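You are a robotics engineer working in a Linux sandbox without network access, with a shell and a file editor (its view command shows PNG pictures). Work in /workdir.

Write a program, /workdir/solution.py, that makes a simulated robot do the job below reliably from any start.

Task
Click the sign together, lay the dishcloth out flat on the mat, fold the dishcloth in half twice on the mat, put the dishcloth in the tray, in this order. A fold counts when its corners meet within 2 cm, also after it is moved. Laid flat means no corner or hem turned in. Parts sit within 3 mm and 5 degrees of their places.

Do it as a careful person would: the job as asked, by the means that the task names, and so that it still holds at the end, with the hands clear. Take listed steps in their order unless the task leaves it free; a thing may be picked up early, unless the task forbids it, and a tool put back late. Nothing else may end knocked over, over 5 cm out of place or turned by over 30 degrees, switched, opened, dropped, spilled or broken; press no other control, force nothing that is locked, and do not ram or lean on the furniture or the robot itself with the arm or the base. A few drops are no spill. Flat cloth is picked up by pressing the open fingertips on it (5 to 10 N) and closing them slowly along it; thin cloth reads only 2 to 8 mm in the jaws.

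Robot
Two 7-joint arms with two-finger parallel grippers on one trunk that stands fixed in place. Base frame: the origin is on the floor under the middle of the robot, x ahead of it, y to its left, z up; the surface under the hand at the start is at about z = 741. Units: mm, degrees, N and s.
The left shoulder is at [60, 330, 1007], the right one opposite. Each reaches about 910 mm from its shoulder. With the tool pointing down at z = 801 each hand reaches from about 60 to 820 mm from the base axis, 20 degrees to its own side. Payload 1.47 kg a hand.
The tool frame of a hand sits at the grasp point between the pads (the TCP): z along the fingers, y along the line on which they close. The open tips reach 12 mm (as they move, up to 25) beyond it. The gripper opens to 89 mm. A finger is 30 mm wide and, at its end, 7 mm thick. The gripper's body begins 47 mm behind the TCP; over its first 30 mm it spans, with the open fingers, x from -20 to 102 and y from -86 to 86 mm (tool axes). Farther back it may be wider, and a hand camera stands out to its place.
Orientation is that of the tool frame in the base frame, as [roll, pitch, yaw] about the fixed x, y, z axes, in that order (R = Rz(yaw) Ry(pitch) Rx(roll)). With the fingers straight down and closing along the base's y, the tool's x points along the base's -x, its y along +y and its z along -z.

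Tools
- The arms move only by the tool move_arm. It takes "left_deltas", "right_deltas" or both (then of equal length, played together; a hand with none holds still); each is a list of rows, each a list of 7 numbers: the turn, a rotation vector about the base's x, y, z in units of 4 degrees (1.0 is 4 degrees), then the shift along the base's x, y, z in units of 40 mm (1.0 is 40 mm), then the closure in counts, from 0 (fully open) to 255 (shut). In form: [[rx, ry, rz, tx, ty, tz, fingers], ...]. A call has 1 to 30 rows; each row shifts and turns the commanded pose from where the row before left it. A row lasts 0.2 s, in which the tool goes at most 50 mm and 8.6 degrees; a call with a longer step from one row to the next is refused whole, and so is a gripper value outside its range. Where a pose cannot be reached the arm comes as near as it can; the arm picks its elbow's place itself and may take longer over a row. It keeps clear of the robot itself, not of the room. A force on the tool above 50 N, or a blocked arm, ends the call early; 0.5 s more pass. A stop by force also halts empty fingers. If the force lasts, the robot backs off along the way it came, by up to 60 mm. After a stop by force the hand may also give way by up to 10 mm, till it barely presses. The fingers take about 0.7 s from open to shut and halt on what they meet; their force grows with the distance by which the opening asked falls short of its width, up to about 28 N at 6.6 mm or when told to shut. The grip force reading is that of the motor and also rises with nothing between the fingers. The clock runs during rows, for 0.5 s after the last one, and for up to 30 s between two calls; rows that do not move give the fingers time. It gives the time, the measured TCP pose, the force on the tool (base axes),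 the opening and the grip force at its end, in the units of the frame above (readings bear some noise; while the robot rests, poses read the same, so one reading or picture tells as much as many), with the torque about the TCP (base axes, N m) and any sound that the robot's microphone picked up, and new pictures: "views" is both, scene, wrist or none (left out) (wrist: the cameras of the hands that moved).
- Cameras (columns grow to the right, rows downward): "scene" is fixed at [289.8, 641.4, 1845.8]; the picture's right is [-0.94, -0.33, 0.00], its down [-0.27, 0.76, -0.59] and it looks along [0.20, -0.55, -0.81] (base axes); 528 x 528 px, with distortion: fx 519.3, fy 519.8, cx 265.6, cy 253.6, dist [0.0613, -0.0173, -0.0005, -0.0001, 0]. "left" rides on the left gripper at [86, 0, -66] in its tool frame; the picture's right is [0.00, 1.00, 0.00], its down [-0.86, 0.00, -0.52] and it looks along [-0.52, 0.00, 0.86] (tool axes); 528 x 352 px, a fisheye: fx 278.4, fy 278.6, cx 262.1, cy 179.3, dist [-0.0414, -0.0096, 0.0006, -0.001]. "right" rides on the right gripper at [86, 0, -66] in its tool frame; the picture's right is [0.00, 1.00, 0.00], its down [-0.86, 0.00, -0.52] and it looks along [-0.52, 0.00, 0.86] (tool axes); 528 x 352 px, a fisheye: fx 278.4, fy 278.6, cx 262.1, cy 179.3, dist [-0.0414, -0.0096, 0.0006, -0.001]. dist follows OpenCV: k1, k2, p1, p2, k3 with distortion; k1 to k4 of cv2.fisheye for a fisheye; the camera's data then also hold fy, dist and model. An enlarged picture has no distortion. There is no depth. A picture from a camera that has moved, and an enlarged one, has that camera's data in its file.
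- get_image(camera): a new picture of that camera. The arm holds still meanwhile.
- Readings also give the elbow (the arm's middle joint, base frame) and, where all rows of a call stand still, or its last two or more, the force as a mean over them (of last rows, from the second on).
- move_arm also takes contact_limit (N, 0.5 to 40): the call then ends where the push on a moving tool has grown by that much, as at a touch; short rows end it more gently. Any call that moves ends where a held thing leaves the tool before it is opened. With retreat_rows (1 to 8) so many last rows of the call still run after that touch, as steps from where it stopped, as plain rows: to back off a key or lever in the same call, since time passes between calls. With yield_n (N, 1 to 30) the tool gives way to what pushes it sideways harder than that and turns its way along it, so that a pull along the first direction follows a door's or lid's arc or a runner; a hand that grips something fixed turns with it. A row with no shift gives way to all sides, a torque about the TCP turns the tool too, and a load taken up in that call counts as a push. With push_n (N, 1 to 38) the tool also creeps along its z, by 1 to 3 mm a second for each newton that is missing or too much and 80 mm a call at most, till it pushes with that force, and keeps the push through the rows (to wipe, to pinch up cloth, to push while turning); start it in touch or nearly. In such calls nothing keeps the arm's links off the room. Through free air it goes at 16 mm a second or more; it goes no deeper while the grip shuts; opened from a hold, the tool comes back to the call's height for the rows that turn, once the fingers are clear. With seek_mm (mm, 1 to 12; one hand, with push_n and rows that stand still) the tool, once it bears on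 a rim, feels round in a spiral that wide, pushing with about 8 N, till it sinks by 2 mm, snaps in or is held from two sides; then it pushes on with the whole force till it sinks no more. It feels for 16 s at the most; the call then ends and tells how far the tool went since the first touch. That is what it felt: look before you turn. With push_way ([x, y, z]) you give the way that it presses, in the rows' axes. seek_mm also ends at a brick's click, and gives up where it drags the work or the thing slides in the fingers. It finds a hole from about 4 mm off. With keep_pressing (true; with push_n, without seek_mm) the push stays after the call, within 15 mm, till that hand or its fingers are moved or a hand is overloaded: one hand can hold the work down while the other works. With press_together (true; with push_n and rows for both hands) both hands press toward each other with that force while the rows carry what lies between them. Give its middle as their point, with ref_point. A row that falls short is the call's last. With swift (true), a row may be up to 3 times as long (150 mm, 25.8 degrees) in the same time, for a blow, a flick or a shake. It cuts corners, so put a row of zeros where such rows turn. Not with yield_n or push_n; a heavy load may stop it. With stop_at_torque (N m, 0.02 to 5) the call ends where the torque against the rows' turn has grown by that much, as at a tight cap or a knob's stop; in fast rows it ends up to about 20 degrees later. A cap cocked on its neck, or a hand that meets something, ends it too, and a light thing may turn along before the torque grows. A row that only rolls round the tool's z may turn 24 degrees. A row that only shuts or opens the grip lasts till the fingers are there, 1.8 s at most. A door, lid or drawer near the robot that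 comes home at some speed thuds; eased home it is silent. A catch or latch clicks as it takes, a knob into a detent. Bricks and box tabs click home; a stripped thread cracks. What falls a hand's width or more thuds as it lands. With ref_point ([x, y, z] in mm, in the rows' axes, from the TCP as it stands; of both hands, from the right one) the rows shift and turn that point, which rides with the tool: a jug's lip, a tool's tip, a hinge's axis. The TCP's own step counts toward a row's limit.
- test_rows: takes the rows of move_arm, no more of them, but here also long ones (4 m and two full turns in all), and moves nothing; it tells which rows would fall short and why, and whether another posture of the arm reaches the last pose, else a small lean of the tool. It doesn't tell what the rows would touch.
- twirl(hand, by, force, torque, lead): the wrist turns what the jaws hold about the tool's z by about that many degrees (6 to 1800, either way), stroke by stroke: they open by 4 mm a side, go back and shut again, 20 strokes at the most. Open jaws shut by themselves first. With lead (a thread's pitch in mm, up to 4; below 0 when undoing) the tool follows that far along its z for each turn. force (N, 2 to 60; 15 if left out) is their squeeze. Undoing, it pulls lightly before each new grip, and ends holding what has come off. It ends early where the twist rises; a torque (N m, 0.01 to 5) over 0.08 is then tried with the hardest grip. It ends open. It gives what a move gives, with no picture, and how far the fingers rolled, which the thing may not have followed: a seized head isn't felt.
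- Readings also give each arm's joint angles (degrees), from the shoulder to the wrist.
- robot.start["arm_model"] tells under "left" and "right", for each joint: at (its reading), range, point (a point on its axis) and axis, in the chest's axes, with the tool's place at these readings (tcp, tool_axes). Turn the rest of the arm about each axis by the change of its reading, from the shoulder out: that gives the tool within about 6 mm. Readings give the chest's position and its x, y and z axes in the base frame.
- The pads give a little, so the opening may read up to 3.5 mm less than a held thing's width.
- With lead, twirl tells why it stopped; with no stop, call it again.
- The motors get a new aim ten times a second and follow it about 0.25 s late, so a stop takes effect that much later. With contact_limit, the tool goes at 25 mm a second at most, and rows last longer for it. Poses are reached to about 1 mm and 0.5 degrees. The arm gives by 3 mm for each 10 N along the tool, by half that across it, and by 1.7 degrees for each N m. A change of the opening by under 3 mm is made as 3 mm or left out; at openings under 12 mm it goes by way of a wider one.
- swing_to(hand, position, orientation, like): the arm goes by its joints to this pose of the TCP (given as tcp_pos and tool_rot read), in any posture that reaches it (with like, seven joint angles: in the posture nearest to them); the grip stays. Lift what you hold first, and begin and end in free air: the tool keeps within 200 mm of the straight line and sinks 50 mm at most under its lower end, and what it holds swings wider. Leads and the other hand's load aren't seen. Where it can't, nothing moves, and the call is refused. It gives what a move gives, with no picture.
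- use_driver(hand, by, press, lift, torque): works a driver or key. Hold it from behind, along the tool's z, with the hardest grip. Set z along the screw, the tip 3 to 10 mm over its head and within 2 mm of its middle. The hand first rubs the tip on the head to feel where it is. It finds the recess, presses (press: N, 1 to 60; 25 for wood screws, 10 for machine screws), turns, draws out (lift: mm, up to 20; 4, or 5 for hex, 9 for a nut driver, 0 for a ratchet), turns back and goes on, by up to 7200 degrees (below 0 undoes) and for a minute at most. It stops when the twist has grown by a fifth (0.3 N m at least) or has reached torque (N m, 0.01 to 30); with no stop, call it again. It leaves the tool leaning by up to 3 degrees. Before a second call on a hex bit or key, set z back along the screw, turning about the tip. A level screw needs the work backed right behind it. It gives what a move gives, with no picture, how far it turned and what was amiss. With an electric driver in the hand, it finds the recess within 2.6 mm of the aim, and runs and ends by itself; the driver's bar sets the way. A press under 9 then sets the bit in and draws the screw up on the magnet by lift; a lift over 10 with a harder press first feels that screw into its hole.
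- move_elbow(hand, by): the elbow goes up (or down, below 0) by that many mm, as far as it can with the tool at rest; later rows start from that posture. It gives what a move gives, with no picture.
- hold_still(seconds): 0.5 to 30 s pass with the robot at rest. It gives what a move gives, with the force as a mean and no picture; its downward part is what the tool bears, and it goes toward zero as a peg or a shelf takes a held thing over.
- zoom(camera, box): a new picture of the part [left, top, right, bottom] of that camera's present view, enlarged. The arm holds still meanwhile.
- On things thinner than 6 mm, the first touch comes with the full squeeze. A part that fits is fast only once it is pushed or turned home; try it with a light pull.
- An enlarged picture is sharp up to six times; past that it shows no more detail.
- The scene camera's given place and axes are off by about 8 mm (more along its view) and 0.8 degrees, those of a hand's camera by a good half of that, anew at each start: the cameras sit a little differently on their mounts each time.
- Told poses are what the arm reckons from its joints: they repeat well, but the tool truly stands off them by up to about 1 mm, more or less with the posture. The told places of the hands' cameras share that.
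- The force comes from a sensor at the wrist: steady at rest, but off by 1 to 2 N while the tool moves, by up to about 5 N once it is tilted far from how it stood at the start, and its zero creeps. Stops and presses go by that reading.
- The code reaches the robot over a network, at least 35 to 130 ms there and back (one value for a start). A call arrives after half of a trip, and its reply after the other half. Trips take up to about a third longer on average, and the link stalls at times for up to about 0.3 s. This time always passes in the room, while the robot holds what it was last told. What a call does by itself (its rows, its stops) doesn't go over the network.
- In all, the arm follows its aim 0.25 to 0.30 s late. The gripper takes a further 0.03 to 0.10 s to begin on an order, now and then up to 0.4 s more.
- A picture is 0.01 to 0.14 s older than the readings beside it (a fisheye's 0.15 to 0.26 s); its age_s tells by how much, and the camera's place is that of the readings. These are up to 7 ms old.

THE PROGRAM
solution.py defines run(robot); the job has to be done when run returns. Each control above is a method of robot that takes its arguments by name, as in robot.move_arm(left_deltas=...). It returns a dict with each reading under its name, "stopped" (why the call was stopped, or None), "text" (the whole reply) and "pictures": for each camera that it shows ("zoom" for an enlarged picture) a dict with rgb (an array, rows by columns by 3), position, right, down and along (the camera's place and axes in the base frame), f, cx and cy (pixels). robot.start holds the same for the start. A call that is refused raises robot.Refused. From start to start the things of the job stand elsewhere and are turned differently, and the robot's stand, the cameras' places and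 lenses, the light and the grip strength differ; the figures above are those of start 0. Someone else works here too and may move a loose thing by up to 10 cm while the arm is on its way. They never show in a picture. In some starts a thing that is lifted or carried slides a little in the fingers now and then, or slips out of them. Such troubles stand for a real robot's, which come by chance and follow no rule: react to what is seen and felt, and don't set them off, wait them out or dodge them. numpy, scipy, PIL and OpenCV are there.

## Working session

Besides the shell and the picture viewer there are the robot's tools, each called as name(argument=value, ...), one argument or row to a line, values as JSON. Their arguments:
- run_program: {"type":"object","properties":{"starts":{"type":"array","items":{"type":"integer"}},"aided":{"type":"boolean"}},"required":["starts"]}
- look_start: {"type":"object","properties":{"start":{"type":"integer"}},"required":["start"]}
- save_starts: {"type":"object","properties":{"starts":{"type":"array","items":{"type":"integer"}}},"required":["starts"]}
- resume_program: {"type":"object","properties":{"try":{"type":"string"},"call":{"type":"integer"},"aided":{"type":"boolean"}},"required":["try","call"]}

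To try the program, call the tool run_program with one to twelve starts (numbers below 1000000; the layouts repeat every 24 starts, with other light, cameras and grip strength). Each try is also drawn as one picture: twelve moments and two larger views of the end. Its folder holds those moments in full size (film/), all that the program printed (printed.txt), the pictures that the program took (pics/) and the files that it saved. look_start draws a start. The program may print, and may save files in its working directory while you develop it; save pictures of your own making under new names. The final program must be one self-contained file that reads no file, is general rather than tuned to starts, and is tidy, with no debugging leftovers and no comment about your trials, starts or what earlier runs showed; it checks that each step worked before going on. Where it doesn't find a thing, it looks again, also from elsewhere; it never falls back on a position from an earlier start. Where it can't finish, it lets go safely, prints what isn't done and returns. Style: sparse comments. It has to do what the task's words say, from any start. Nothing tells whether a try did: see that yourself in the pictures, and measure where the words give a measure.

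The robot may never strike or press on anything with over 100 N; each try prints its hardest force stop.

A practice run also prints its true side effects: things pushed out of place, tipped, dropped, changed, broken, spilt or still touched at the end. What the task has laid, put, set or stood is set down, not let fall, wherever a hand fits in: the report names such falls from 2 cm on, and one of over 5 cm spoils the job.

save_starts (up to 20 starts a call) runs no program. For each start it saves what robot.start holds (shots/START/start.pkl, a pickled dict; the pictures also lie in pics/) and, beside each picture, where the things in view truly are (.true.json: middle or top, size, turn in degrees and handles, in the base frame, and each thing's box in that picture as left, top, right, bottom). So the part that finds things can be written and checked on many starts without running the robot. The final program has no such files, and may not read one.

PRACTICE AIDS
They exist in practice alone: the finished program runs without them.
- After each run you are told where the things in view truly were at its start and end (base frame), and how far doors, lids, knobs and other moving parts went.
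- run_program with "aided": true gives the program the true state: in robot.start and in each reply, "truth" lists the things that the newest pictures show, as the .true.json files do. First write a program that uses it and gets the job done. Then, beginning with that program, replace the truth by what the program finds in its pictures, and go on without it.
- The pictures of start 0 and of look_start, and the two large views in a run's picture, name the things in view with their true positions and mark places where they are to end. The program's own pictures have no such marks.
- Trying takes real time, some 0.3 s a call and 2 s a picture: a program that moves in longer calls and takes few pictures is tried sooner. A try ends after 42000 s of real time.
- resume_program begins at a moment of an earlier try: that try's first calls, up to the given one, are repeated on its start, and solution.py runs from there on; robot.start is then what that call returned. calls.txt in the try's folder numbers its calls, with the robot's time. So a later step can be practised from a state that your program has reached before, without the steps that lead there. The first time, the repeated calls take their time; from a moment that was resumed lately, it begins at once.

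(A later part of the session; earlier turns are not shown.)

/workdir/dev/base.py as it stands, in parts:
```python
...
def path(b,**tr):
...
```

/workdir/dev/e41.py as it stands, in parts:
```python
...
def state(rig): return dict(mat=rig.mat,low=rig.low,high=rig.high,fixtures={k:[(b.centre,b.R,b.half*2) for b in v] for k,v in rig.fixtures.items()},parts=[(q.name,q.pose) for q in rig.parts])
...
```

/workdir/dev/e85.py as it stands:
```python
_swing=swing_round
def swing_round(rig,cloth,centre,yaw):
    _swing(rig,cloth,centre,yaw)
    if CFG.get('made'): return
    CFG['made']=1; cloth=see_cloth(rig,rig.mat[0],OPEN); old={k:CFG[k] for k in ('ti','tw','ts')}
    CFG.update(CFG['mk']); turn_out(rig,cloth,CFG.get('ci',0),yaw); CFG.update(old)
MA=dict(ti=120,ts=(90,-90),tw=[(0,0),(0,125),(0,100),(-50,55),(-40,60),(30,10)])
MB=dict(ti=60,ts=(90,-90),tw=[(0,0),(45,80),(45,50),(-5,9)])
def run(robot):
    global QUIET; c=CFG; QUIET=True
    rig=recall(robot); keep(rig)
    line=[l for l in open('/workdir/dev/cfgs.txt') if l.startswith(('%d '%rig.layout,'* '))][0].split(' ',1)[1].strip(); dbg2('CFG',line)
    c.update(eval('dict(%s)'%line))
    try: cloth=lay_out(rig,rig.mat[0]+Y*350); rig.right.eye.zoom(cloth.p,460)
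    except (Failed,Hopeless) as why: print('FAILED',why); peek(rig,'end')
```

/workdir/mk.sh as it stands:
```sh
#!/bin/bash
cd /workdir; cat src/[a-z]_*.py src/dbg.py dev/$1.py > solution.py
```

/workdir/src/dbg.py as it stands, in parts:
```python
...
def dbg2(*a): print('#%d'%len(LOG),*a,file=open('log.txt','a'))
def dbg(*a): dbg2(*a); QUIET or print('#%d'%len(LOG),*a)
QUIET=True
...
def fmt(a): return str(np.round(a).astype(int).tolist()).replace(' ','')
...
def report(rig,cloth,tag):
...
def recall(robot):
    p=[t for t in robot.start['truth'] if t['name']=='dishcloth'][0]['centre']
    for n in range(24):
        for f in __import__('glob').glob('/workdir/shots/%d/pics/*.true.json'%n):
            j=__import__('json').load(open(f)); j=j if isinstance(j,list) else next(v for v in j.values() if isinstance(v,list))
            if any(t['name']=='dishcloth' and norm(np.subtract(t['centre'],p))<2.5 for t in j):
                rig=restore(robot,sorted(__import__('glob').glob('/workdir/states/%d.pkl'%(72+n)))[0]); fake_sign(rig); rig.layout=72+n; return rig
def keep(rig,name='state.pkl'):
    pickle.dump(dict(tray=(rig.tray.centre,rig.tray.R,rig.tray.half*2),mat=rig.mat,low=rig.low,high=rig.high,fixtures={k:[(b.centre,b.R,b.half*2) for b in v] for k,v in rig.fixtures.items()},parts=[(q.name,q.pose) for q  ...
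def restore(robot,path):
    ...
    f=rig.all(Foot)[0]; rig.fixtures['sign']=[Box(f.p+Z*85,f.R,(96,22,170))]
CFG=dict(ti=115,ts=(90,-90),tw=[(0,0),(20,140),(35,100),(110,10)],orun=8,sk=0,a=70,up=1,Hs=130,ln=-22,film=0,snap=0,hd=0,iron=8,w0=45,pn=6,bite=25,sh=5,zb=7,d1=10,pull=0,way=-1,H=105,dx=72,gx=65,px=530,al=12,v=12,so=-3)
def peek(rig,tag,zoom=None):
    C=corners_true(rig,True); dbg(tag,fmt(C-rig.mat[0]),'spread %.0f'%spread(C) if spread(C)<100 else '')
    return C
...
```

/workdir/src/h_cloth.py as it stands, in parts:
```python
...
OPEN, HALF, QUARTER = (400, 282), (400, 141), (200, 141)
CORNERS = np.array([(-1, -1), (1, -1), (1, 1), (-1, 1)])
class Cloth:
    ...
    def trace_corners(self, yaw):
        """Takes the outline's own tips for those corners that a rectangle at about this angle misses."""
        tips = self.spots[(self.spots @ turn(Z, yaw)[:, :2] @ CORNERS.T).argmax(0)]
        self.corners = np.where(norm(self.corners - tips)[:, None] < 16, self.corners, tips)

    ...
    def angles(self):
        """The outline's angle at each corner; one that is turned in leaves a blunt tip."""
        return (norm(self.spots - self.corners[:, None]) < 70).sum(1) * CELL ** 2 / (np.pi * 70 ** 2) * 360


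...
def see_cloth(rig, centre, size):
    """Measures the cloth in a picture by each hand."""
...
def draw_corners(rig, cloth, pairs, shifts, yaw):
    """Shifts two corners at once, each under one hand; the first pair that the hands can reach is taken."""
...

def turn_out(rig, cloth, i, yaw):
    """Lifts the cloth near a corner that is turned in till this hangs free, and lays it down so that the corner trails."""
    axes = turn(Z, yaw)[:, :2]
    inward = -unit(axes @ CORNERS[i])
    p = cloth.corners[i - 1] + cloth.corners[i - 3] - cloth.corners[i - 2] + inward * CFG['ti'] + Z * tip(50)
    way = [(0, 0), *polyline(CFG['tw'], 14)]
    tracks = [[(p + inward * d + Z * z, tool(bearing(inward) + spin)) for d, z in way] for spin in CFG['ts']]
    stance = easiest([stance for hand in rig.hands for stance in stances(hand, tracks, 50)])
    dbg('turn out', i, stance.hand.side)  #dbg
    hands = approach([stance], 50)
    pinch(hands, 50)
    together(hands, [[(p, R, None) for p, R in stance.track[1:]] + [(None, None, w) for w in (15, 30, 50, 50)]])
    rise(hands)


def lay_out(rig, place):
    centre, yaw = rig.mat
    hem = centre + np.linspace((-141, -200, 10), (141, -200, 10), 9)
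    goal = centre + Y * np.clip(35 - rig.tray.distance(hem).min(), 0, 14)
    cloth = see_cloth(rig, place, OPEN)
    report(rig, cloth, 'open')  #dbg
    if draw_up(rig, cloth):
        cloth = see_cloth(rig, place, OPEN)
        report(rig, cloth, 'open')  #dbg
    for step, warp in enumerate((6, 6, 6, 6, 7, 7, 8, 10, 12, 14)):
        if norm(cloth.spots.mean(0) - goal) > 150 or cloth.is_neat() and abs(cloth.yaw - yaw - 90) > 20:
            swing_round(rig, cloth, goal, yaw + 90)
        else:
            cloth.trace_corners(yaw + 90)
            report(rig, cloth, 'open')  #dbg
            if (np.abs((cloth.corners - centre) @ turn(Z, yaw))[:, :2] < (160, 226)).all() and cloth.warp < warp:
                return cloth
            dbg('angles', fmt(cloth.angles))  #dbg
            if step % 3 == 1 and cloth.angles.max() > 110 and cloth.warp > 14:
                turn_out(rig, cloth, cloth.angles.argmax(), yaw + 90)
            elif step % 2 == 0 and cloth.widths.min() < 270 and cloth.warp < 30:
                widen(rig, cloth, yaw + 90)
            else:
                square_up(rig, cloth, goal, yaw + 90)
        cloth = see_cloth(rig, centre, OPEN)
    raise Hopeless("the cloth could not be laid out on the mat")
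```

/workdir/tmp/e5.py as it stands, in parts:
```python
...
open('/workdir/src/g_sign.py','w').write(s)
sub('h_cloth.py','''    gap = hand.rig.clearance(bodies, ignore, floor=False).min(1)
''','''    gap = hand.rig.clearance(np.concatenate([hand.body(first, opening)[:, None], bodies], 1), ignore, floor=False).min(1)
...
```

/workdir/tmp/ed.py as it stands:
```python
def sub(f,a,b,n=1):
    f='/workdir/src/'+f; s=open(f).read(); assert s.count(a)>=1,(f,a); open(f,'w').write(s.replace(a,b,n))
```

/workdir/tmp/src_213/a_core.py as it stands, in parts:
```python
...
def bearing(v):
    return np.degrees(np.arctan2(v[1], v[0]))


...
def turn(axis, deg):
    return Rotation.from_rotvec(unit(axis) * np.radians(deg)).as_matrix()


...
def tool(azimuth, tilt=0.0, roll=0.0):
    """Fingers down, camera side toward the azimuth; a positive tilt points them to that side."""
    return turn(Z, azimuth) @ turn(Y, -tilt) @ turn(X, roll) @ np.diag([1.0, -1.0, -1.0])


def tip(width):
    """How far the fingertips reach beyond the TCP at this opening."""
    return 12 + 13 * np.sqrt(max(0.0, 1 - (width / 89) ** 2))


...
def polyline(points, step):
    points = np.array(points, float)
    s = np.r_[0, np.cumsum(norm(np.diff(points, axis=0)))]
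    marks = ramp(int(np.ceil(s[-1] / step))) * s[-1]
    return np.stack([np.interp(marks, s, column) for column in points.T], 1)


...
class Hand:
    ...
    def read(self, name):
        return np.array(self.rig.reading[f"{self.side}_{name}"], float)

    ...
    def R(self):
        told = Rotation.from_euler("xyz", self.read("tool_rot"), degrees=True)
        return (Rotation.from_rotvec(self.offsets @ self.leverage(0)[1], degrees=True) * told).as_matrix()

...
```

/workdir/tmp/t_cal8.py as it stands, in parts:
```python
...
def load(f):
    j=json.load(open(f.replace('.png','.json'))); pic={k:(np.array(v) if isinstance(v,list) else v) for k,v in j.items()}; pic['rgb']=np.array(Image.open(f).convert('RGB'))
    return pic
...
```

run_program(
  starts=[77,82,75,94],
  aided=true,
)

```text
start 77: the program ran to its end; ended at 127 s after 66 calls; force stops 0; side effects: none; picture: runs/216_start77/film.png
truly, at the start (base frame, mm): card frame middle [683.0, -55.0, 768.0], turned -178.0 degrees; offer card middle [697.0, 162.0, 778.0], turned -103.0 degrees; header clip middle [634.0, 251.0, 755.0], turned 95.0 degrees; sign post middle [738.0, -223.0, 749.0], turned 125.0 degrees; sign post middle [677.0, -166.0, 749.0], turned -86.0 degrees; dishcloth middle [400.0, 307.0, 739.0], its own corners [[221.0, 406.0, 675.0], [227.0, 132.0, 738.0], [622.0, 213.0, 741.0], [561.0, 488.0, 741.0]], 100% lying open; mat top [440.0, -50.0, 741.0], turned -90.0 degrees; show tray top [524.0, -487.0, 744.0], turned -81.0 degrees; sign foot middle [665.0, 50.0, 752.0], turned -90.0 degrees; card block middle [696.0, 162.0, 750.0], turned -103.0 degrees; tray middle [524.0, -487.0, 771.0], turned -81.0 degrees
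truly, at the end (base frame, mm): card frame middle [683.0, -55.0, 768.0], turned -178.0 degrees; offer card middle [697.0, 162.0, 778.0], turned -103.0 degrees; header clip middle [634.0, 251.0, 755.0], turned 95.0 degrees; sign post middle [738.0, -223.0, 749.0], turned 125.0 degrees; sign post middle [677.0, -166.0, 749.0], turned -86.0 degrees; dishcloth middle [470.0, -92.0, 746.0], its own corners [[418.0, -316.0, 741.0], [504.0, -171.0, 742.0], [601.0, 94.0, 742.0], [321.0, 71.0, 742.0]], 75% lying open; mat top [440.0, -50.0, 741.0], turned -90.0 degrees; show tray top [524.0, -487.0, 744.0], turned -81.0 degrees; sign foot middle [665.0, 50.0, 752.0], turned -90.0 degrees; tray middle [524.0, -487.0, 771.0], turned -81.0 degrees; leaflet middle [855.0, 56.0, 873.0], turned -92.0 degrees; card block middle [696.0, 162.0, 750.0], turned -103.0 degrees
FAILED the cloth was not pinched

start 82: the program ran to its end; ended at 458 s after 238 calls; force stops 0; side effects: none; picture: runs/216_start82/film.png
truly, at the start (base frame, mm): card frame middle [700.0, -240.0, 768.0], turned -79.0 degrees; offer card middle [743.0, 162.0, 778.0], turned -100.0 degrees; header clip middle [721.0, 269.0, 755.0], turned -3.0 degrees; sign post middle [676.0, -98.0, 750.0], turned -20.0 degrees; sign post middle [767.0, -70.0, 749.0], turned 109.0 degrees; dishcloth middle [461.0, 312.0, 740.0], its own corners [[267.0, 431.0, 698.0], [274.0, 153.0, 736.0], [673.0, 198.0, 741.0], [637.0, 477.0, 741.0]], 100% lying open; mat top [490.0, -50.0, 741.0], turned -90.0 degrees; show tray top [592.0, -472.0, 744.0], turned -91.0 degrees; sign foot middle [715.0, 50.0, 752.0], turned -90.0 degrees
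truly, at the end (base frame, mm): card frame middle [700.0, -240.0, 768.0], turned -79.0 degrees; offer card middle [743.0, 162.0, 778.0], turned -100.0 degrees; header clip middle [721.0, 269.0, 755.0], turned -3.0 degrees; sign post middle [678.0, -95.0, 749.0], turned 68.0 degrees; sign post middle [767.0, -70.0, 749.0], turned 109.0 degrees; dishcloth middle [461.0, -45.0, 745.0], its own corners [[351.0, -255.0, 742.0], [500.0, -146.0, 747.0], [629.0, 108.0, 742.0], [353.0, 141.0, 742.0]], 70% lying open; mat top [490.0, -50.0, 741.0], turned -90.0 degrees; show tray top [592.0, -472.0, 744.0], turned -91.0 degrees
FAILED the cloth could not be laid out on the mat

start 75: the program ran to its end; ended at 129 s after 66 calls; force stops 0; side effects: none; picture: runs/216_start75/film.png
truly, at the start (base frame, mm): card frame middle [620.0, -316.0, 769.0], turned -156.0 degrees; offer card middle [679.0, 106.0, 778.0], turned -88.0 degrees; header clip middle [637.0, 122.0, 755.0], turned -90.0 degrees; sign post middle [657.0, -143.0, 749.0], turned 165.0 degrees; sign post middle [663.0, -226.0, 749.0], turned -94.0 degrees; dishcloth middle [408.0, 213.0, 740.0], its own corners [[218.0, 345.0, 702.0], [217.0, 64.0, 725.0], [614.0, 87.0, 741.0], [593.0, 368.0, 741.0]], 100% lying open; mat top [440.0, -150.0, 741.0], turned -90.0 degrees; show tray top [544.0, -545.0, 744.0], turned -101.0 degrees; card block middle [677.0, 106.0, 750.0], turned -88.0 degrees; sign foot middle [665.0, -50.0, 752.0], turned -90.0 degrees; leaflet middle [838.0, -18.0, 873.0], turned -98.0 degrees
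truly, at the end (base frame, mm): card frame middle [620.0, -316.0, 769.0], turned -156.0 degrees; offer card middle [679.0, 106.0, 778.0], turned -88.0 degrees; header clip middle [637.0, 122.0, 755.0], turned -90.0 degrees; sign post middle [657.0, -143.0, 749.0], turned 165.0 degrees; sign post middle [663.0, -226.0, 749.0], turned -94.0 degrees; dishcloth middle [457.0, -161.0, 746.0], its own corners [[416.0, -365.0, 742.0], [468.0, -254.0, 742.0], [599.0, 13.0, 742.0], [320.0, 4.0, 742.0]], 73% lying open; mat top [440.0, -150.0, 741.0], turned -90.0 degrees; show tray top [544.0, -545.0, 744.0], turned -101.0 degrees; sign foot middle [665.0, -50.0, 752.0], turned -90.0 degrees; tray middle [544.0, -545.0, 771.0], turned -101.0 degrees; leaflet middle [838.0, -18.0, 873.0], turned -98.0 degrees; card block middle [677.0, 106.0, 750.0], turned -88.0 degrees
FAILED the cloth was not pinched

start 94: the program ran to its end; ended at 255 s after 131 calls; force stops 0; side effects: none; picture: runs/216_start94/film.png
truly, at the start (base frame, mm): card frame middle [702.0, -204.0, 768.0], turned -170.0 degrees; offer card middle [639.0, 302.0, 778.0], turned -62.0 degrees; header clip middle [679.0, 409.0, 755.0], turned 107.0 degrees; sign post middle [761.0, -99.0, 749.0], turned -139.0 degrees; sign post middle [645.0, -81.0, 749.0], turned -127.0 degrees; dishcloth middle [405.0, 338.0, 739.0], its own corners [[227.0, 515.0, 731.0], [223.0, 237.0, 686.0], [576.0, 168.0, 742.0], [620.0, 446.0, 741.0]], 100% lying open; mat top [440.0, 0.0, 741.0], turned -90.0 degrees; show tray top [540.0, -423.0, 744.0], turned -98.0 degrees; card block middle [637.0, 301.0, 750.0], turned -62.0 degrees; tray middle [540.0, -423.0, 771.0], turned -98.0 degrees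; sign foot middle [665.0, 100.0, 752.0], turned -90.0 degrees
truly, at the end (base frame, mm): card frame middle [702.0, -204.0, 768.0], turned -170.0 degrees; offer card middle [639.0, 302.0, 778.0], turned -62.0 degrees; header clip middle [679.0, 409.0, 755.0], turned 107.0 degrees; sign post middle [761.0, -99.0, 749.0], turned -139.0 degrees; sign post middle [645.0, -81.0, 749.0], turned -127.0 degrees; dishcloth middle [389.0, -37.0, 748.0], its own corners [[302.0, -229.0, 742.0], [434.0, -160.0, 743.0], [573.0, 70.0, 742.0], [307.0, 149.0, 742.0]], 65% lying open; mat top [440.0, 0.0, 741.0], turned -90.0 degrees; show tray top [540.0, -423.0, 744.0], turned -98.0 degrees; sign foot middle [665.0, 100.0, 752.0], turned -90.0 degrees
FAILED the cloth was not pinched
```

```bash
cd /workdir; cp tmp/final_213.py solution.py; cat > tmp/c8.py <<'E'
import sys,glob,re,cv2,numpy as np
rows=[]
for d in sorted(glob.glob('/workdir/runs/%s_start*'%sys.argv[1])):
    o=[d.split('start')[-1]]
    for l in open(d+'/log.txt'):
        w=l.split()[1:]
        if w[0]=='open' and 'warp' in w: warp=w[w.index('warp')+1]
        if w[0]=='angles': o.append('w'+warp+w[1])
        if w[0]=='turn': o.append('TURN'+w[2]+w[3][0])
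        if w[0]=='draw' and w[1]!='up': o.append('draw'+w[1]+w[2])
        if w[0] in ('FAILED','STOP'): o.append(' '.join(w[:9]))
    print(*o)
    fs=sorted(glob.glob(d+'/pics/*right.png'))[int(sys.argv[2]):]; fs=fs[:5]+fs[5:][-1:]
    ims=[cv2.resize(cv2.imread(f)[10:270,80:450],(266,187),interpolation=cv2.INTER_AREA) for f in fs]
    rows.append(np.hstack(ims+[ims[0]*0]*(6-len(ims))))
cv2.imwrite('/workdir/tmp/b.png',np.vstack(rows))
E
python3 tmp/c8.py 216 2
```

```text
75 TURN0r w111[128,98,99,103] TURN0r FAILED the cloth was not pinched < pinch turn_out
77 TURN0r w123[146,93,101,99] TURN0r FAILED the cloth was not pinched < pinch turn_out
82 TURN0r w25[121,95,90,77] TURN0r w136[89,99,101,95] draw(1,0) w121[80,82,90,168] draw(2,3) w128[97,100,94,90] draw(1,0) w127[107,77,85,104] draw(2,3) w126[114,101,97,89] draw(1,0) w123[108,81,87,106] draw(2,3) w126[113,101,98,88] draw(1,0) w125[108,78,87,110] draw(2,3)
94 TURN0r w29[145,88,90,77] TURN0l w117[89,105,98,157] draw(1,0) w119[83,85,89,164] draw(2,3) w121[103,102,93,128] TURN3r FAILED the cloth was not pinched < pinch turn_out
```

View /workdir/tmp/b.png

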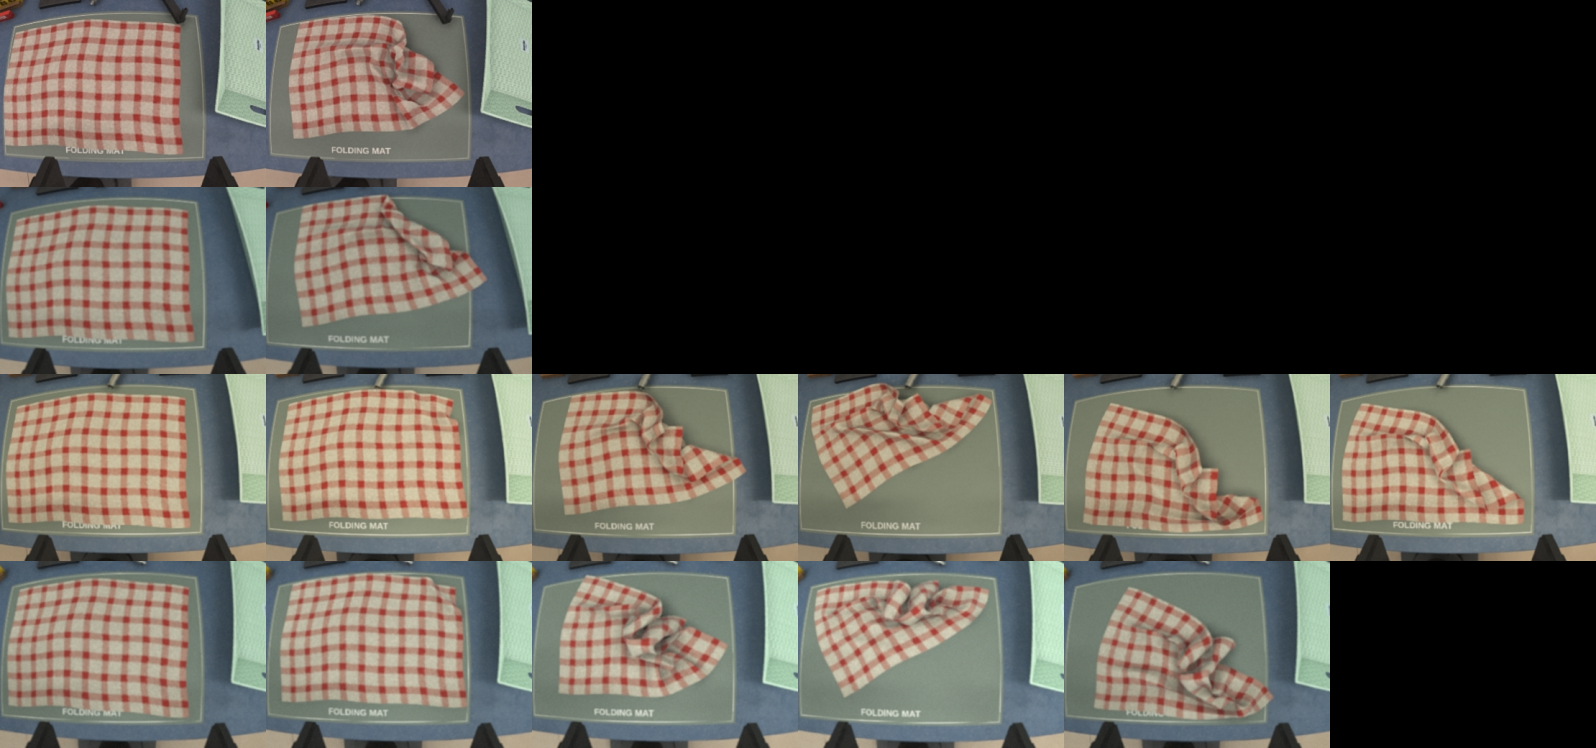

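```bash
cd /workdir/tmp; grep -n -A8 "^def polyline" ../src/a_core.py; python3 - <<'E'
from ed import sub
sub('h_cloth.py','''    way = [(0, 0), *polyline(CFG['tw'], 14)]
    tracks = [[(p + inward * d + Z * z, tool(bearing(inward) + spin)) for d, z in way] for spin in CFG['ts']]
''','''    way = [(d, z, turn(np.cross(Z, inward), lean)) for d, z, lean in ((0, 0, 0), *polyline(CFG['tw'], 7))]
    tracks = [[(p + inward * d + Z * z + lean @ Z * tip(50), lean @ tool(bearing(inward) + spin)) for d, z, lean in way] for spin in CFG['ts']]
''')
sub('h_cloth.py',"inward * CFG['ti'] + Z * tip(50)","inward * CFG['ti']")
E
cd ..; python3 - <<'E'
s=open('dev/e85.py').read()
s=s.replace("tw=[(0,0),(45,80),(45,50),(-5,9)]","tw=[(0,0,0),(45,80,0),(45,50,0),(-5,9,0)]").replace("    try: cloth=","    global CAP; CAP=170\n    try: cloth=").replace("peek(rig,'end')","pass")
open('dev/e85.py','w').write(s)
V=['ts=(0,180),ti=80,tw=[(0,0,0),(-5,12,0),(-35,30,35),(-25,25,15),(5,8,0)]','ts=(90,-90),ti=95,tw=[(0,0,0),(-55,60,0),(-45,45,0),(10,8,0)]','ts=(0,180),ti=80,tw=[(0,0,0),(-50,60,0),(-40,45,0),(10,8,0)]']
open('dev/cfgs.txt','w').write(''.join('%d mk=MB,%s\n'%(s,V[i%3]) for i,s in enumerate([77,82,94,80,95,83])))
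E
python3 - <<'E'
import sys; sys.path.insert(0,'/workdir/tmp')
from lib import *
inward=np.array([-1,0,0.]); R=turn(np.cross(Z,inward),35)@tool(180); print(R[:,2], tip(50),tip(0))
E
./mk.sh e85
```

```text
85:def polyline(points, step):
86-    points = np.array(points, float)
87-    s = np.r_[0, np.cumsum(norm(np.diff(points, axis=0)))]
88-    marks = ramp(int(np.ceil(s[-1] / step))) * s[-1]
89-    return np.stack([np.interp(marks, s, column) for column in points.T], 1)
90-
91-
92-class Box:
93-    def __init__(self, centre, R, size):
[ 0.57  0.   -0.82] 22.754569966049417 25.0
```

run_program(
  starts=[77,82,94,80,95,83],
  aided=true,
)

```text
start 77: the program ran to its end; ended at 178 s after 97 calls; force stops 0; side effects: none; picture: runs/217_start77/film.png
truly, at the start (base frame, mm): card frame middle [683.0, -55.0, 768.0], turned -178.0 degrees; offer card middle [697.0, 162.0, 778.0], turned -103.0 degrees; header clip middle [634.0, 251.0, 755.0], turned 95.0 degrees; sign post middle [738.0, -223.0, 749.0], turned 125.0 degrees; sign post middle [677.0, -166.0, 749.0], turned -86.0 degrees; dishcloth middle [400.0, 307.0, 739.0], its own corners [[221.0, 406.0, 675.0], [227.0, 132.0, 738.0], [622.0, 213.0, 741.0], [561.0, 488.0, 741.0]], 100% lying open; mat top [440.0, -50.0, 741.0], turned -90.0 degrees; show tray top [524.0, -487.0, 744.0], turned -81.0 degrees; sign foot middle [665.0, 50.0, 752.0], turned -90.0 degrees; card block middle [696.0, 162.0, 750.0], turned -103.0 degrees; tray middle [524.0, -487.0, 771.0], turned -81.0 degrees
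truly, at the end (base frame, mm): card frame middle [683.0, -55.0, 768.0], turned -178.0 degrees; offer card middle [697.0, 162.0, 778.0], turned -103.0 degrees; header clip middle [634.0, 251.0, 755.0], turned 95.0 degrees; sign post middle [738.0, -223.0, 749.0], turned 125.0 degrees; sign post middle [677.0, -166.0, 749.0], turned -86.0 degrees; dishcloth middle [443.0, -43.0, 742.0], its own corners [[300.0, -251.0, 742.0], [579.0, -245.0, 742.0], [578.0, 155.0, 742.0], [300.0, 152.0, 742.0]], 100% lying open; mat top [440.0, -50.0, 741.0], turned -90.0 degrees; show tray top [524.0, -487.0, 744.0], turned -81.0 degrees

start 82: the program ran to its end; ended at 206 s after 111 calls; force stops 0; side effects: none; picture: runs/217_start82/film.png
truly, at the start (base frame, mm): card frame middle [700.0, -240.0, 768.0], turned -79.0 degrees; offer card middle [743.0, 162.0, 778.0], turned -100.0 degrees; header clip middle [721.0, 269.0, 755.0], turned -3.0 degrees; sign post middle [676.0, -98.0, 750.0], turned -20.0 degrees; sign post middle [767.0, -70.0, 749.0], turned 109.0 degrees; dishcloth middle [461.0, 312.0, 740.0], its own corners [[267.0, 431.0, 698.0], [274.0, 153.0, 736.0], [673.0, 198.0, 741.0], [637.0, 477.0, 741.0]], 100% lying open; mat top [490.0, -50.0, 741.0], turned -90.0 degrees; show tray top [592.0, -472.0, 744.0], turned -91.0 degrees; sign foot middle [715.0, 50.0, 752.0], turned -90.0 degrees
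truly, at the end (base frame, mm): card frame middle [700.0, -240.0, 768.0], turned -79.0 degrees; offer card middle [743.0, 162.0, 778.0], turned -100.0 degrees; header clip middle [721.0, 269.0, 755.0], turned -3.0 degrees; sign post middle [676.0, -98.0, 750.0], turned -20.0 degrees; sign post middle [767.0, -70.0, 749.0], turned 109.0 degrees; dishcloth middle [494.0, -42.0, 742.0], its own corners [[351.0, -250.0, 742.0], [628.0, -243.0, 742.0], [631.0, 156.0, 742.0], [350.0, 153.0, 742.0]], 100% lying open; mat top [490.0, -50.0, 741.0], turned -90.0 degrees; show tray top [592.0, -472.0, 744.0], turned -91.0 degrees

start 94: the program ran to its end; ended at 185 s after 97 calls; force stops 0; side effects: none; picture: runs/217_start94/film.png
truly, at the start (base frame, mm): card frame middle [702.0, -204.0, 768.0], turned -170.0 degrees; offer card middle [639.0, 302.0, 778.0], turned -62.0 degrees; header clip middle [679.0, 409.0, 755.0], turned 107.0 degrees; sign post middle [761.0, -99.0, 749.0], turned -139.0 degrees; sign post middle [645.0, -81.0, 749.0], turned -127.0 degrees; dishcloth middle [405.0, 338.0, 739.0], its own corners [[227.0, 515.0, 731.0], [223.0, 237.0, 686.0], [576.0, 168.0, 742.0], [620.0, 446.0, 741.0]], 100% lying open; mat top [440.0, 0.0, 741.0], turned -90.0 degrees; show tray top [540.0, -423.0, 744.0], turned -98.0 degrees; card block middle [637.0, 301.0, 750.0], turned -62.0 degrees; tray middle [540.0, -423.0, 771.0], turned -98.0 degrees; sign foot middle [665.0, 100.0, 752.0], turned -90.0 degrees
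truly, at the end (base frame, mm): card frame middle [702.0, -204.0, 768.0], turned -170.0 degrees; offer card middle [639.0, 302.0, 778.0], turned -62.0 degrees; header clip middle [679.0, 409.0, 755.0], turned 107.0 degrees; sign post middle [761.0, -99.0, 749.0], turned -139.0 degrees; sign post middle [645.0, -81.0, 749.0], turned -127.0 degrees; dishcloth middle [449.0, 5.0, 742.0], its own corners [[306.0, -203.0, 742.0], [578.0, -198.0, 744.0], [585.0, 202.0, 742.0], [306.0, 200.0, 742.0]], 100% lying open; mat top [440.0, 0.0, 741.0], turned -90.0 degrees; show tray top [540.0, -423.0, 744.0], turned -98.0 degrees

start 80: the program ran to its end; ended at 276 s after 138 calls; force stops 0; side effects: none; picture: runs/217_start80/film.png
truly, at the start (base frame, mm): card frame middle [684.0, -127.0, 768.0], turned -114.0 degrees; offer card middle [679.0, 257.0, 778.0], turned -88.0 degrees; header clip middle [702.0, 403.0, 755.0], turned 6.0 degrees; sign post middle [610.0, 261.0, 749.0], turned -27.0 degrees; sign post middle [803.0, -183.0, 749.0], turned 130.0 degrees; dishcloth middle [409.0, 314.0, 740.0], its own corners [[273.0, 526.0, 741.0], [222.0, 265.0, 677.0], [545.0, 121.0, 742.0], [633.0, 347.0, 741.0]], 97% lying open; mat top [440.0, 0.0, 741.0], turned -90.0 degrees; show tray top [522.0, -421.0, 744.0], turned -87.0 degrees; card block middle [677.0, 256.0, 750.0], turned -88.0 degrees; sign foot middle [665.0, 100.0, 752.0], turned -90.0 degrees; tray middle [522.0, -421.0, 771.0], turned -87.0 degrees
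truly, at the end (base frame, mm): card frame middle [684.0, -127.0, 768.0], turned -114.0 degrees; offer card middle [679.0, 257.0, 778.0], turned -88.0 degrees; header clip middle [702.0, 403.0, 755.0], turned 6.0 degrees; sign post middle [610.0, 261.0, 749.0], turned -27.0 degrees; sign post middle [803.0, -183.0, 749.0], turned 130.0 degrees; dishcloth middle [442.0, -1.0, 742.0], its own corners [[301.0, -209.0, 742.0], [577.0, -199.0, 746.0], [579.0, 197.0, 742.0], [300.0, 191.0, 742.0]], 100% lying open; mat top [440.0, 0.0, 741.0], turned -90.0 degrees; show tray top [522.0, -421.0, 744.0], turned -87.0 degrees

start 95: the program ran to its end; ended at 175 s after 91 calls; force stops 0; side effects: none; picture: runs/217_start95/film.png
truly, at the start (base frame, mm): card frame middle [769.0, -265.0, 768.0], turned -172.0 degrees; offer card middle [757.0, 193.0, 778.0], turned -61.0 degrees; header clip middle [639.0, 404.0, 755.0], turned -21.0 degrees; sign post middle [698.0, -104.0, 749.0], turned 169.0 degrees; sign post middle [768.0, 85.0, 749.0], turned 62.0 degrees; dishcloth middle [460.0, 263.0, 740.0], its own corners [[267.0, 393.0, 703.0], [269.0, 113.0, 731.0], [666.0, 141.0, 741.0], [633.0, 399.0, 772.0]], 100% lying open; mat top [490.0, -50.0, 741.0], turned -90.0 degrees; show tray top [537.0, -486.0, 744.0], turned -103.0 degrees; tray middle [537.0, -486.0, 771.0], turned -103.0 degrees; card block middle [756.0, 192.0, 750.0], turned -61.0 degrees; sign foot middle [715.0, 50.0, 752.0], turned -90.0 degrees
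truly, at the end (base frame, mm): card frame middle [769.0, -265.0, 768.0], turned -172.0 degrees; offer card middle [757.0, 193.0, 778.0], turned -61.0 degrees; header clip middle [639.0, 404.0, 755.0], turned -21.0 degrees; sign post middle [698.0, -104.0, 749.0], turned 169.0 degrees; sign post middle [768.0, 85.0, 749.0], turned 62.0 degrees; dishcloth middle [495.0, -46.0, 742.0], its own corners [[352.0, -254.0, 742.0], [632.0, -246.0, 742.0], [630.0, 153.0, 742.0], [352.0, 147.0, 744.0]], 100% lying open; mat top [490.0, -50.0, 741.0], turned -90.0 degrees; show tray top [537.0, -486.0, 744.0], turned -103.0 degrees

start 83: the program ran to its end; ended at 183 s after 97 calls; force stops 0; side effects: none; picture: runs/217_start83/film.png
truly, at the start (base frame, mm): card frame middle [715.0, -44.0, 768.0], turned 104.0 degrees; offer card middle [625.0, 317.0, 778.0], turned -119.0 degrees; header clip middle [758.0, 407.0, 755.0], turned -20.0 degrees; sign post middle [694.0, -169.0, 749.0], turned -71.0 degrees; sign post middle [615.0, 53.0, 750.0], turned -17.0 degrees; dishcloth middle [400.0, 460.0, 739.0], its own corners [[233.0, 651.0, 740.0], [225.0, 379.0, 673.0], [556.0, 276.0, 742.0], [623.0, 549.0, 741.0]], 99% lying open; mat top [440.0, 50.0, 741.0], turned -90.0 degrees; show tray top [565.0, -367.0, 744.0], turned -94.0 degrees; card block middle [623.0, 318.0, 750.0], turned -119.0 degrees; tray middle [565.0, -367.0, 771.0], turned -94.0 degrees; sign foot middle [665.0, 150.0, 752.0], turned -90.0 degrees
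truly, at the end (base frame, mm): card frame middle [715.0, -44.0, 768.0], turned 104.0 degrees; offer card middle [625.0, 317.0, 778.0], turned -119.0 degrees; header clip middle [758.0, 407.0, 755.0], turned -20.0 degrees; sign post middle [694.0, -169.0, 749.0], turned -71.0 degrees; sign post middle [617.0, 58.0, 750.0], turned 70.0 degrees; dishcloth middle [446.0, 55.0, 742.0], its own corners [[303.0, -152.0, 742.0], [581.0, -147.0, 743.0], [582.0, 250.0, 742.0], [301.0, 249.0, 742.0]], 100% lying open; mat top [440.0, 50.0, 741.0], turned -90.0 degrees; show tray top [565.0, -367.0, 744.0], turned -94.0 degrees
```

```bash
cd /workdir; cp tmp/final_213.py solution.py; python3 tmp/c8.py 217 3
```

```text
77 TURN0r w9[90,90,89,78] draw(2,3) w6[91,88,86,77] draw(1,0)
80 TURN0r w62[154,90,99,74] TURN0l w80[116,95,94,85] draw(1,0) w72[140,80,95,85] draw(2,3) w20[106,86,91,77] draw(1,0)
82 TURN0r w27[106,93,88,77] draw(2,3) w7[94,87,88,77] draw(1,0) w6[93,91,90,75] draw(2,3)
83 TURN0r w16[101,88,89,75] draw(2,3) w7[91,90,90,78] draw(1,0)
94 TURN0r w21[107,89,86,79] draw(2,3) w6[92,88,88,78] draw(1,0)
95 TURN0r w23[93,90,91,78] draw(2,3) w8[96,90,89,76] draw(1,0)
```

View /workdir/tmp/b.png

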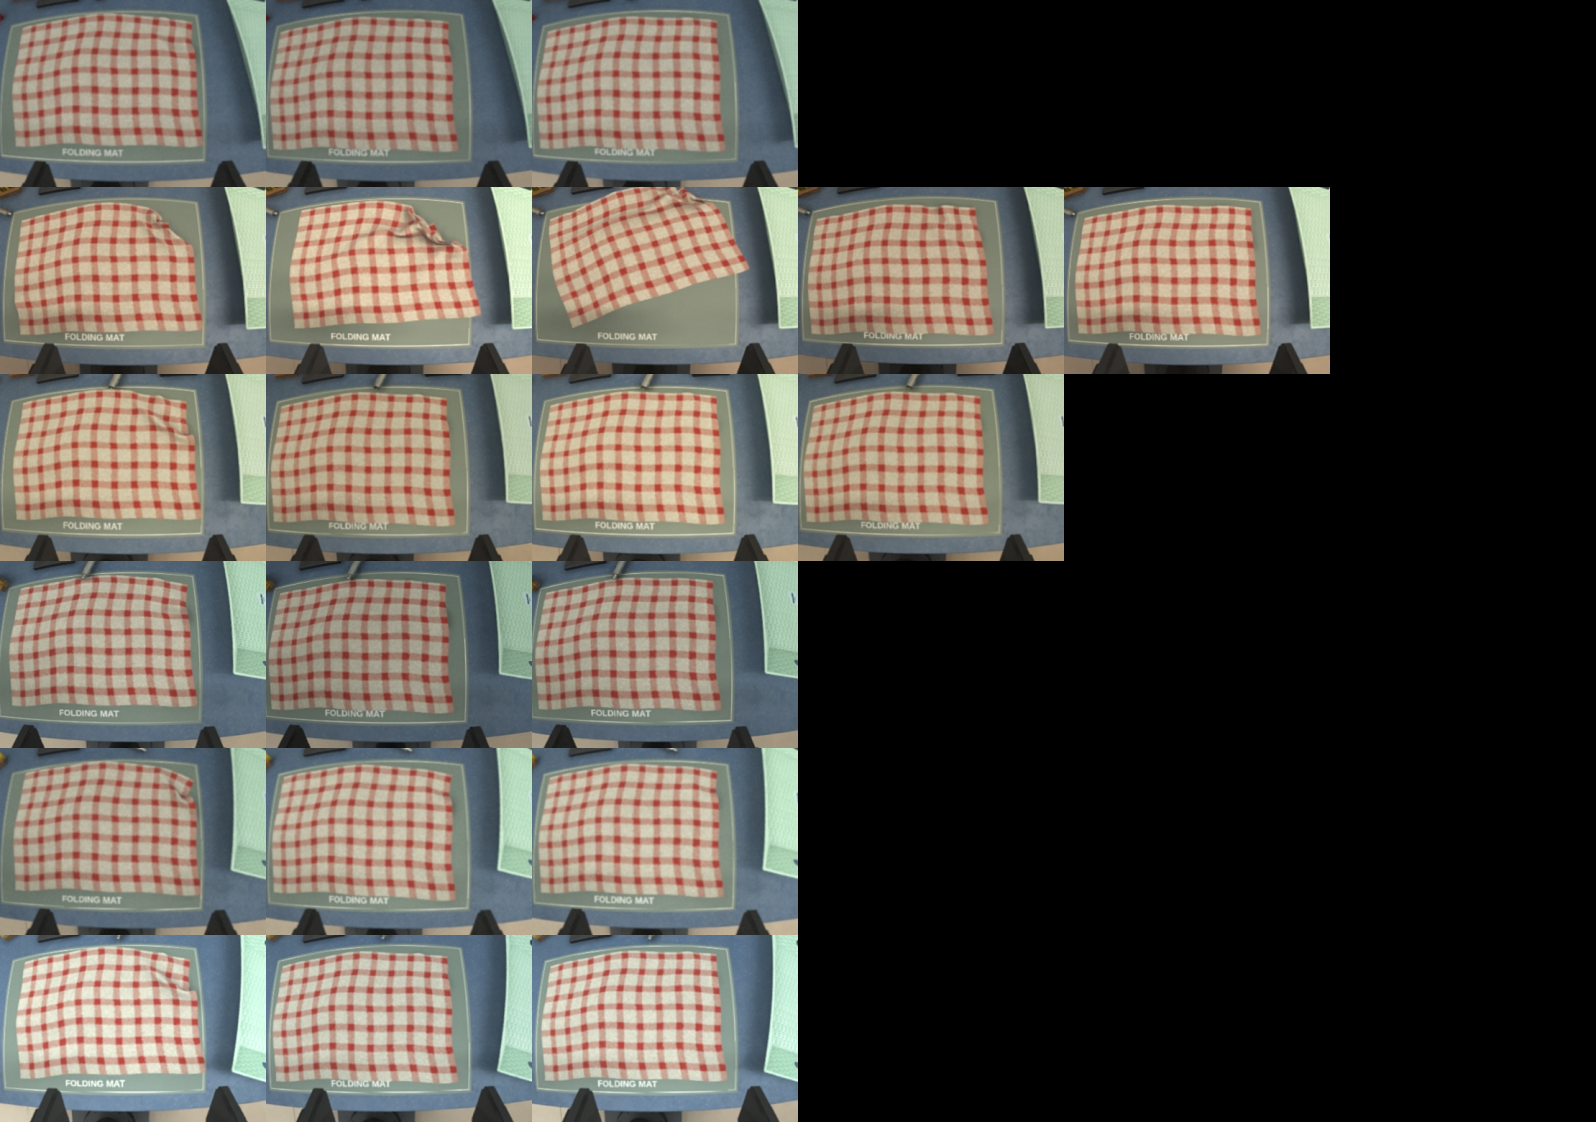

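```bash
cd /workdir; python3 - <<'E'
s=open('src/h_cloth.py').read()
a=s.index('def turn_out'); b=s.index('def lay_out')
open('dev/turn_out.py','w').write(s[a:b].replace('def turn_out','def lift_corner'))
s=s[:a]+'''def roll_out(rig, cloth, corner, yaw):
    """Draws the cloth by its left end away from a right corner that is turned under, and which the mat holds back."""
    dbg('turn out', corner, 'x')  #dbg
    draw_corners(rig, cloth, ((1, 2), (2, 1)), np.tile(CORNERS[corner] * (-CFG['rl'], -CFG['ra']), (4, 1)), yaw)


'''+s[b:]
s=s.replace('''            if step % 3 == 1 and cloth.angles.max() > 110 and cloth.warp > 14:
                turn_out(rig, cloth, cloth.angles.argmax(), yaw + 90)
''','''            blunt = max((0, 3), key=cloth.angles.item)
            if step % 3 == 1 and cloth.angles[blunt] > 112 and cloth.warp > 12:
                roll_out(rig, cloth, blunt, yaw + 90)
''')
open('src/h_cloth.py','w').write(s)
d=open('src/dbg.py').read().replace("CFG=dict(","CFG=dict(rl=130,ra=30,"); open('src/dbg.py','w').write(d)
E
cat > dev/e86.py <<'E'
def run(robot):
    global QUIET,CAP; QUIET=True; CAP=130
    if 'arm_model' not in robot.start:
        robot.start['arm_model']=pickle.load(open('/workdir/shots/9/start.pkl','rb'))['arm_model']
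    for s in ('left','right'): robot.start.setdefault('pictures',{}).update(robot.get_image(camera=s)['pictures'])
    robot.start.update({k:v for k,v in robot.hold_still(seconds=.5).items() if k!='pictures'})
    rig=restore(robot,'/workdir/runs/181_start249/state.pkl')
    for h in rig.hands: h.eye.mount=h.eye.mount*0
    centre,yaw=rig.mat
    cloth=see_cloth(rig,centre,OPEN); cloth.trace_corners(yaw+90); report(rig,cloth,'open'); dbg('angles',fmt(cloth.angles))
    if cloth.angles[0]<112: return print('no tuck')
    roll_out(rig,cloth,0,yaw+90)
    try: lay_out(rig,centre)
    except (Failed,Hopeless) as why: print('FAILED',why)
E
./mk.sh e86; sed -n 378,392p runs/213_start297/calls.txt | tr '\n' ';'
```

```text
378 550.4 s swing_to;379 553.1 s swing_to;380 554.4 s hold_still;381 554.5 s get_image;382 558.9 s move_arm;383 560.3 s swing_to;384 561.5 s move_arm;385 563.5 s swing_to;386 565.0 s move_arm;387 566.6 s move_arm;388 573.8 s move_arm;389 577.0 s move_arm;390 578.7 s move_arm;391 581.4 s swing_to;392 582.6 s move_arm;
```

resume_program(
  try="213_start297",
  call=390,
  aided=true,
)

```text
start 297: the program ran to its end; ended at 605 s after 15 calls; force stops 0; side effects: none; picture: runs/218_start297/film.png
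truly, at the start (base frame, mm): card frame middle [617.0, -348.0, 769.0], turned 26.0 degrees; offer card middle [626.0, 85.0, 778.0], turned -78.0 degrees; header clip middle [719.0, 137.0, 755.0], turned -104.0 degrees; sign post middle [661.0, -264.0, 749.0], turned -124.0 degrees; sign post middle [740.0, -372.0, 749.0], turned -28.0 degrees; dishcloth middle [470.0, 277.0, 741.0], its own corners [[259.0, 416.0, 741.0], [270.0, 134.0, 741.0], [672.0, 145.0, 741.0], [661.0, 426.0, 741.0]], 100% lying open; mat top [440.0, -150.0, 741.0], turned -90.0 degrees; show tray top [560.0, -562.0, 744.0], turned -90.0 degrees; card block middle [625.0, 85.0, 750.0], turned -78.0 degrees; sign foot middle [665.0, -50.0, 752.0], turned -90.0 degrees; tray middle [560.0, -562.0, 771.0], turned -90.0 degrees
truly, at the end (base frame, mm): card frame middle [664.0, -51.0, 842.0], turned 90.0 degrees; offer card middle [664.0, -50.0, 860.0], turned -90.0 degrees; header clip middle [664.0, -49.0, 895.0], turned 90.0 degrees; sign post middle [665.0, -18.0, 790.0], turned -138.0 degrees; sign post middle [665.0, -82.0, 790.0], turned -132.0 degrees; dishcloth middle [439.0, -144.0, 742.0], its own corners [[288.0, -346.0, 742.0], [568.0, -345.0, 742.0], [581.0, 50.0, 742.0], [304.0, 56.0, 742.0]], 100% lying open; mat top [440.0, -150.0, 741.0], turned -90.0 degrees; show tray top [560.0, -562.0, 744.0], turned -90.0 degrees
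no tuck
```

```bash
cd /workdir; python3 - <<'E'
s=open('dev/turn_out.py').read().replace("CFG['tw'], 7","CFG['tw'], 12").replace("dbg('turn out'","dbg('made'")+'''
_swing=swing_round
def swing_round(rig,cloth,centre,yaw):
    _swing(rig,cloth,centre,yaw)
    if CFG.get('made'): return
    CFG['made']=1; lift_corner(rig,see_cloth(rig,rig.mat[0],OPEN),CFG.get('ci',0),yaw)
def run(robot):
    global QUIET,CAP; c=CFG; QUIET=True; CAP=190
    rig=recall(robot); keep(rig)
    line=[l for l in open('/workdir/dev/cfgs.txt') if l.startswith(('%d '%rig.layout,'* '))][0].split(' ',1)[1].strip(); dbg2('CFG',line)
    c.update(eval('dict(%s)'%line))
    try: cloth=lay_out(rig,rig.mat[0]+Y*350)
    except (Failed,Hopeless) as why: print('FAILED',why)
'''
open('dev/e85.py','w').write(s)
V=['ts=(90,-90),ti=70,tw=[(0,0,0),(40,70,0),(40,38,0),(-10,16,0),(-5,9,0)]','ts=(0,180),ti=62,tw=[(0,0,0),(45,80,0),(45,50,0),(-5,9,0)]','ts=(90,-90),ti=85,tw=[(0,0,0),(35,75,0),(35,50,0),(-25,30,0),(0,9,0)]']
open('dev/cfgs.txt','w').write(''.join('%d %s\n'%(s,V[i%3]) for i,s in enumerate([77,94,82,80,83,95])))
E
./mk.sh e85
```

```text
(no output)
```

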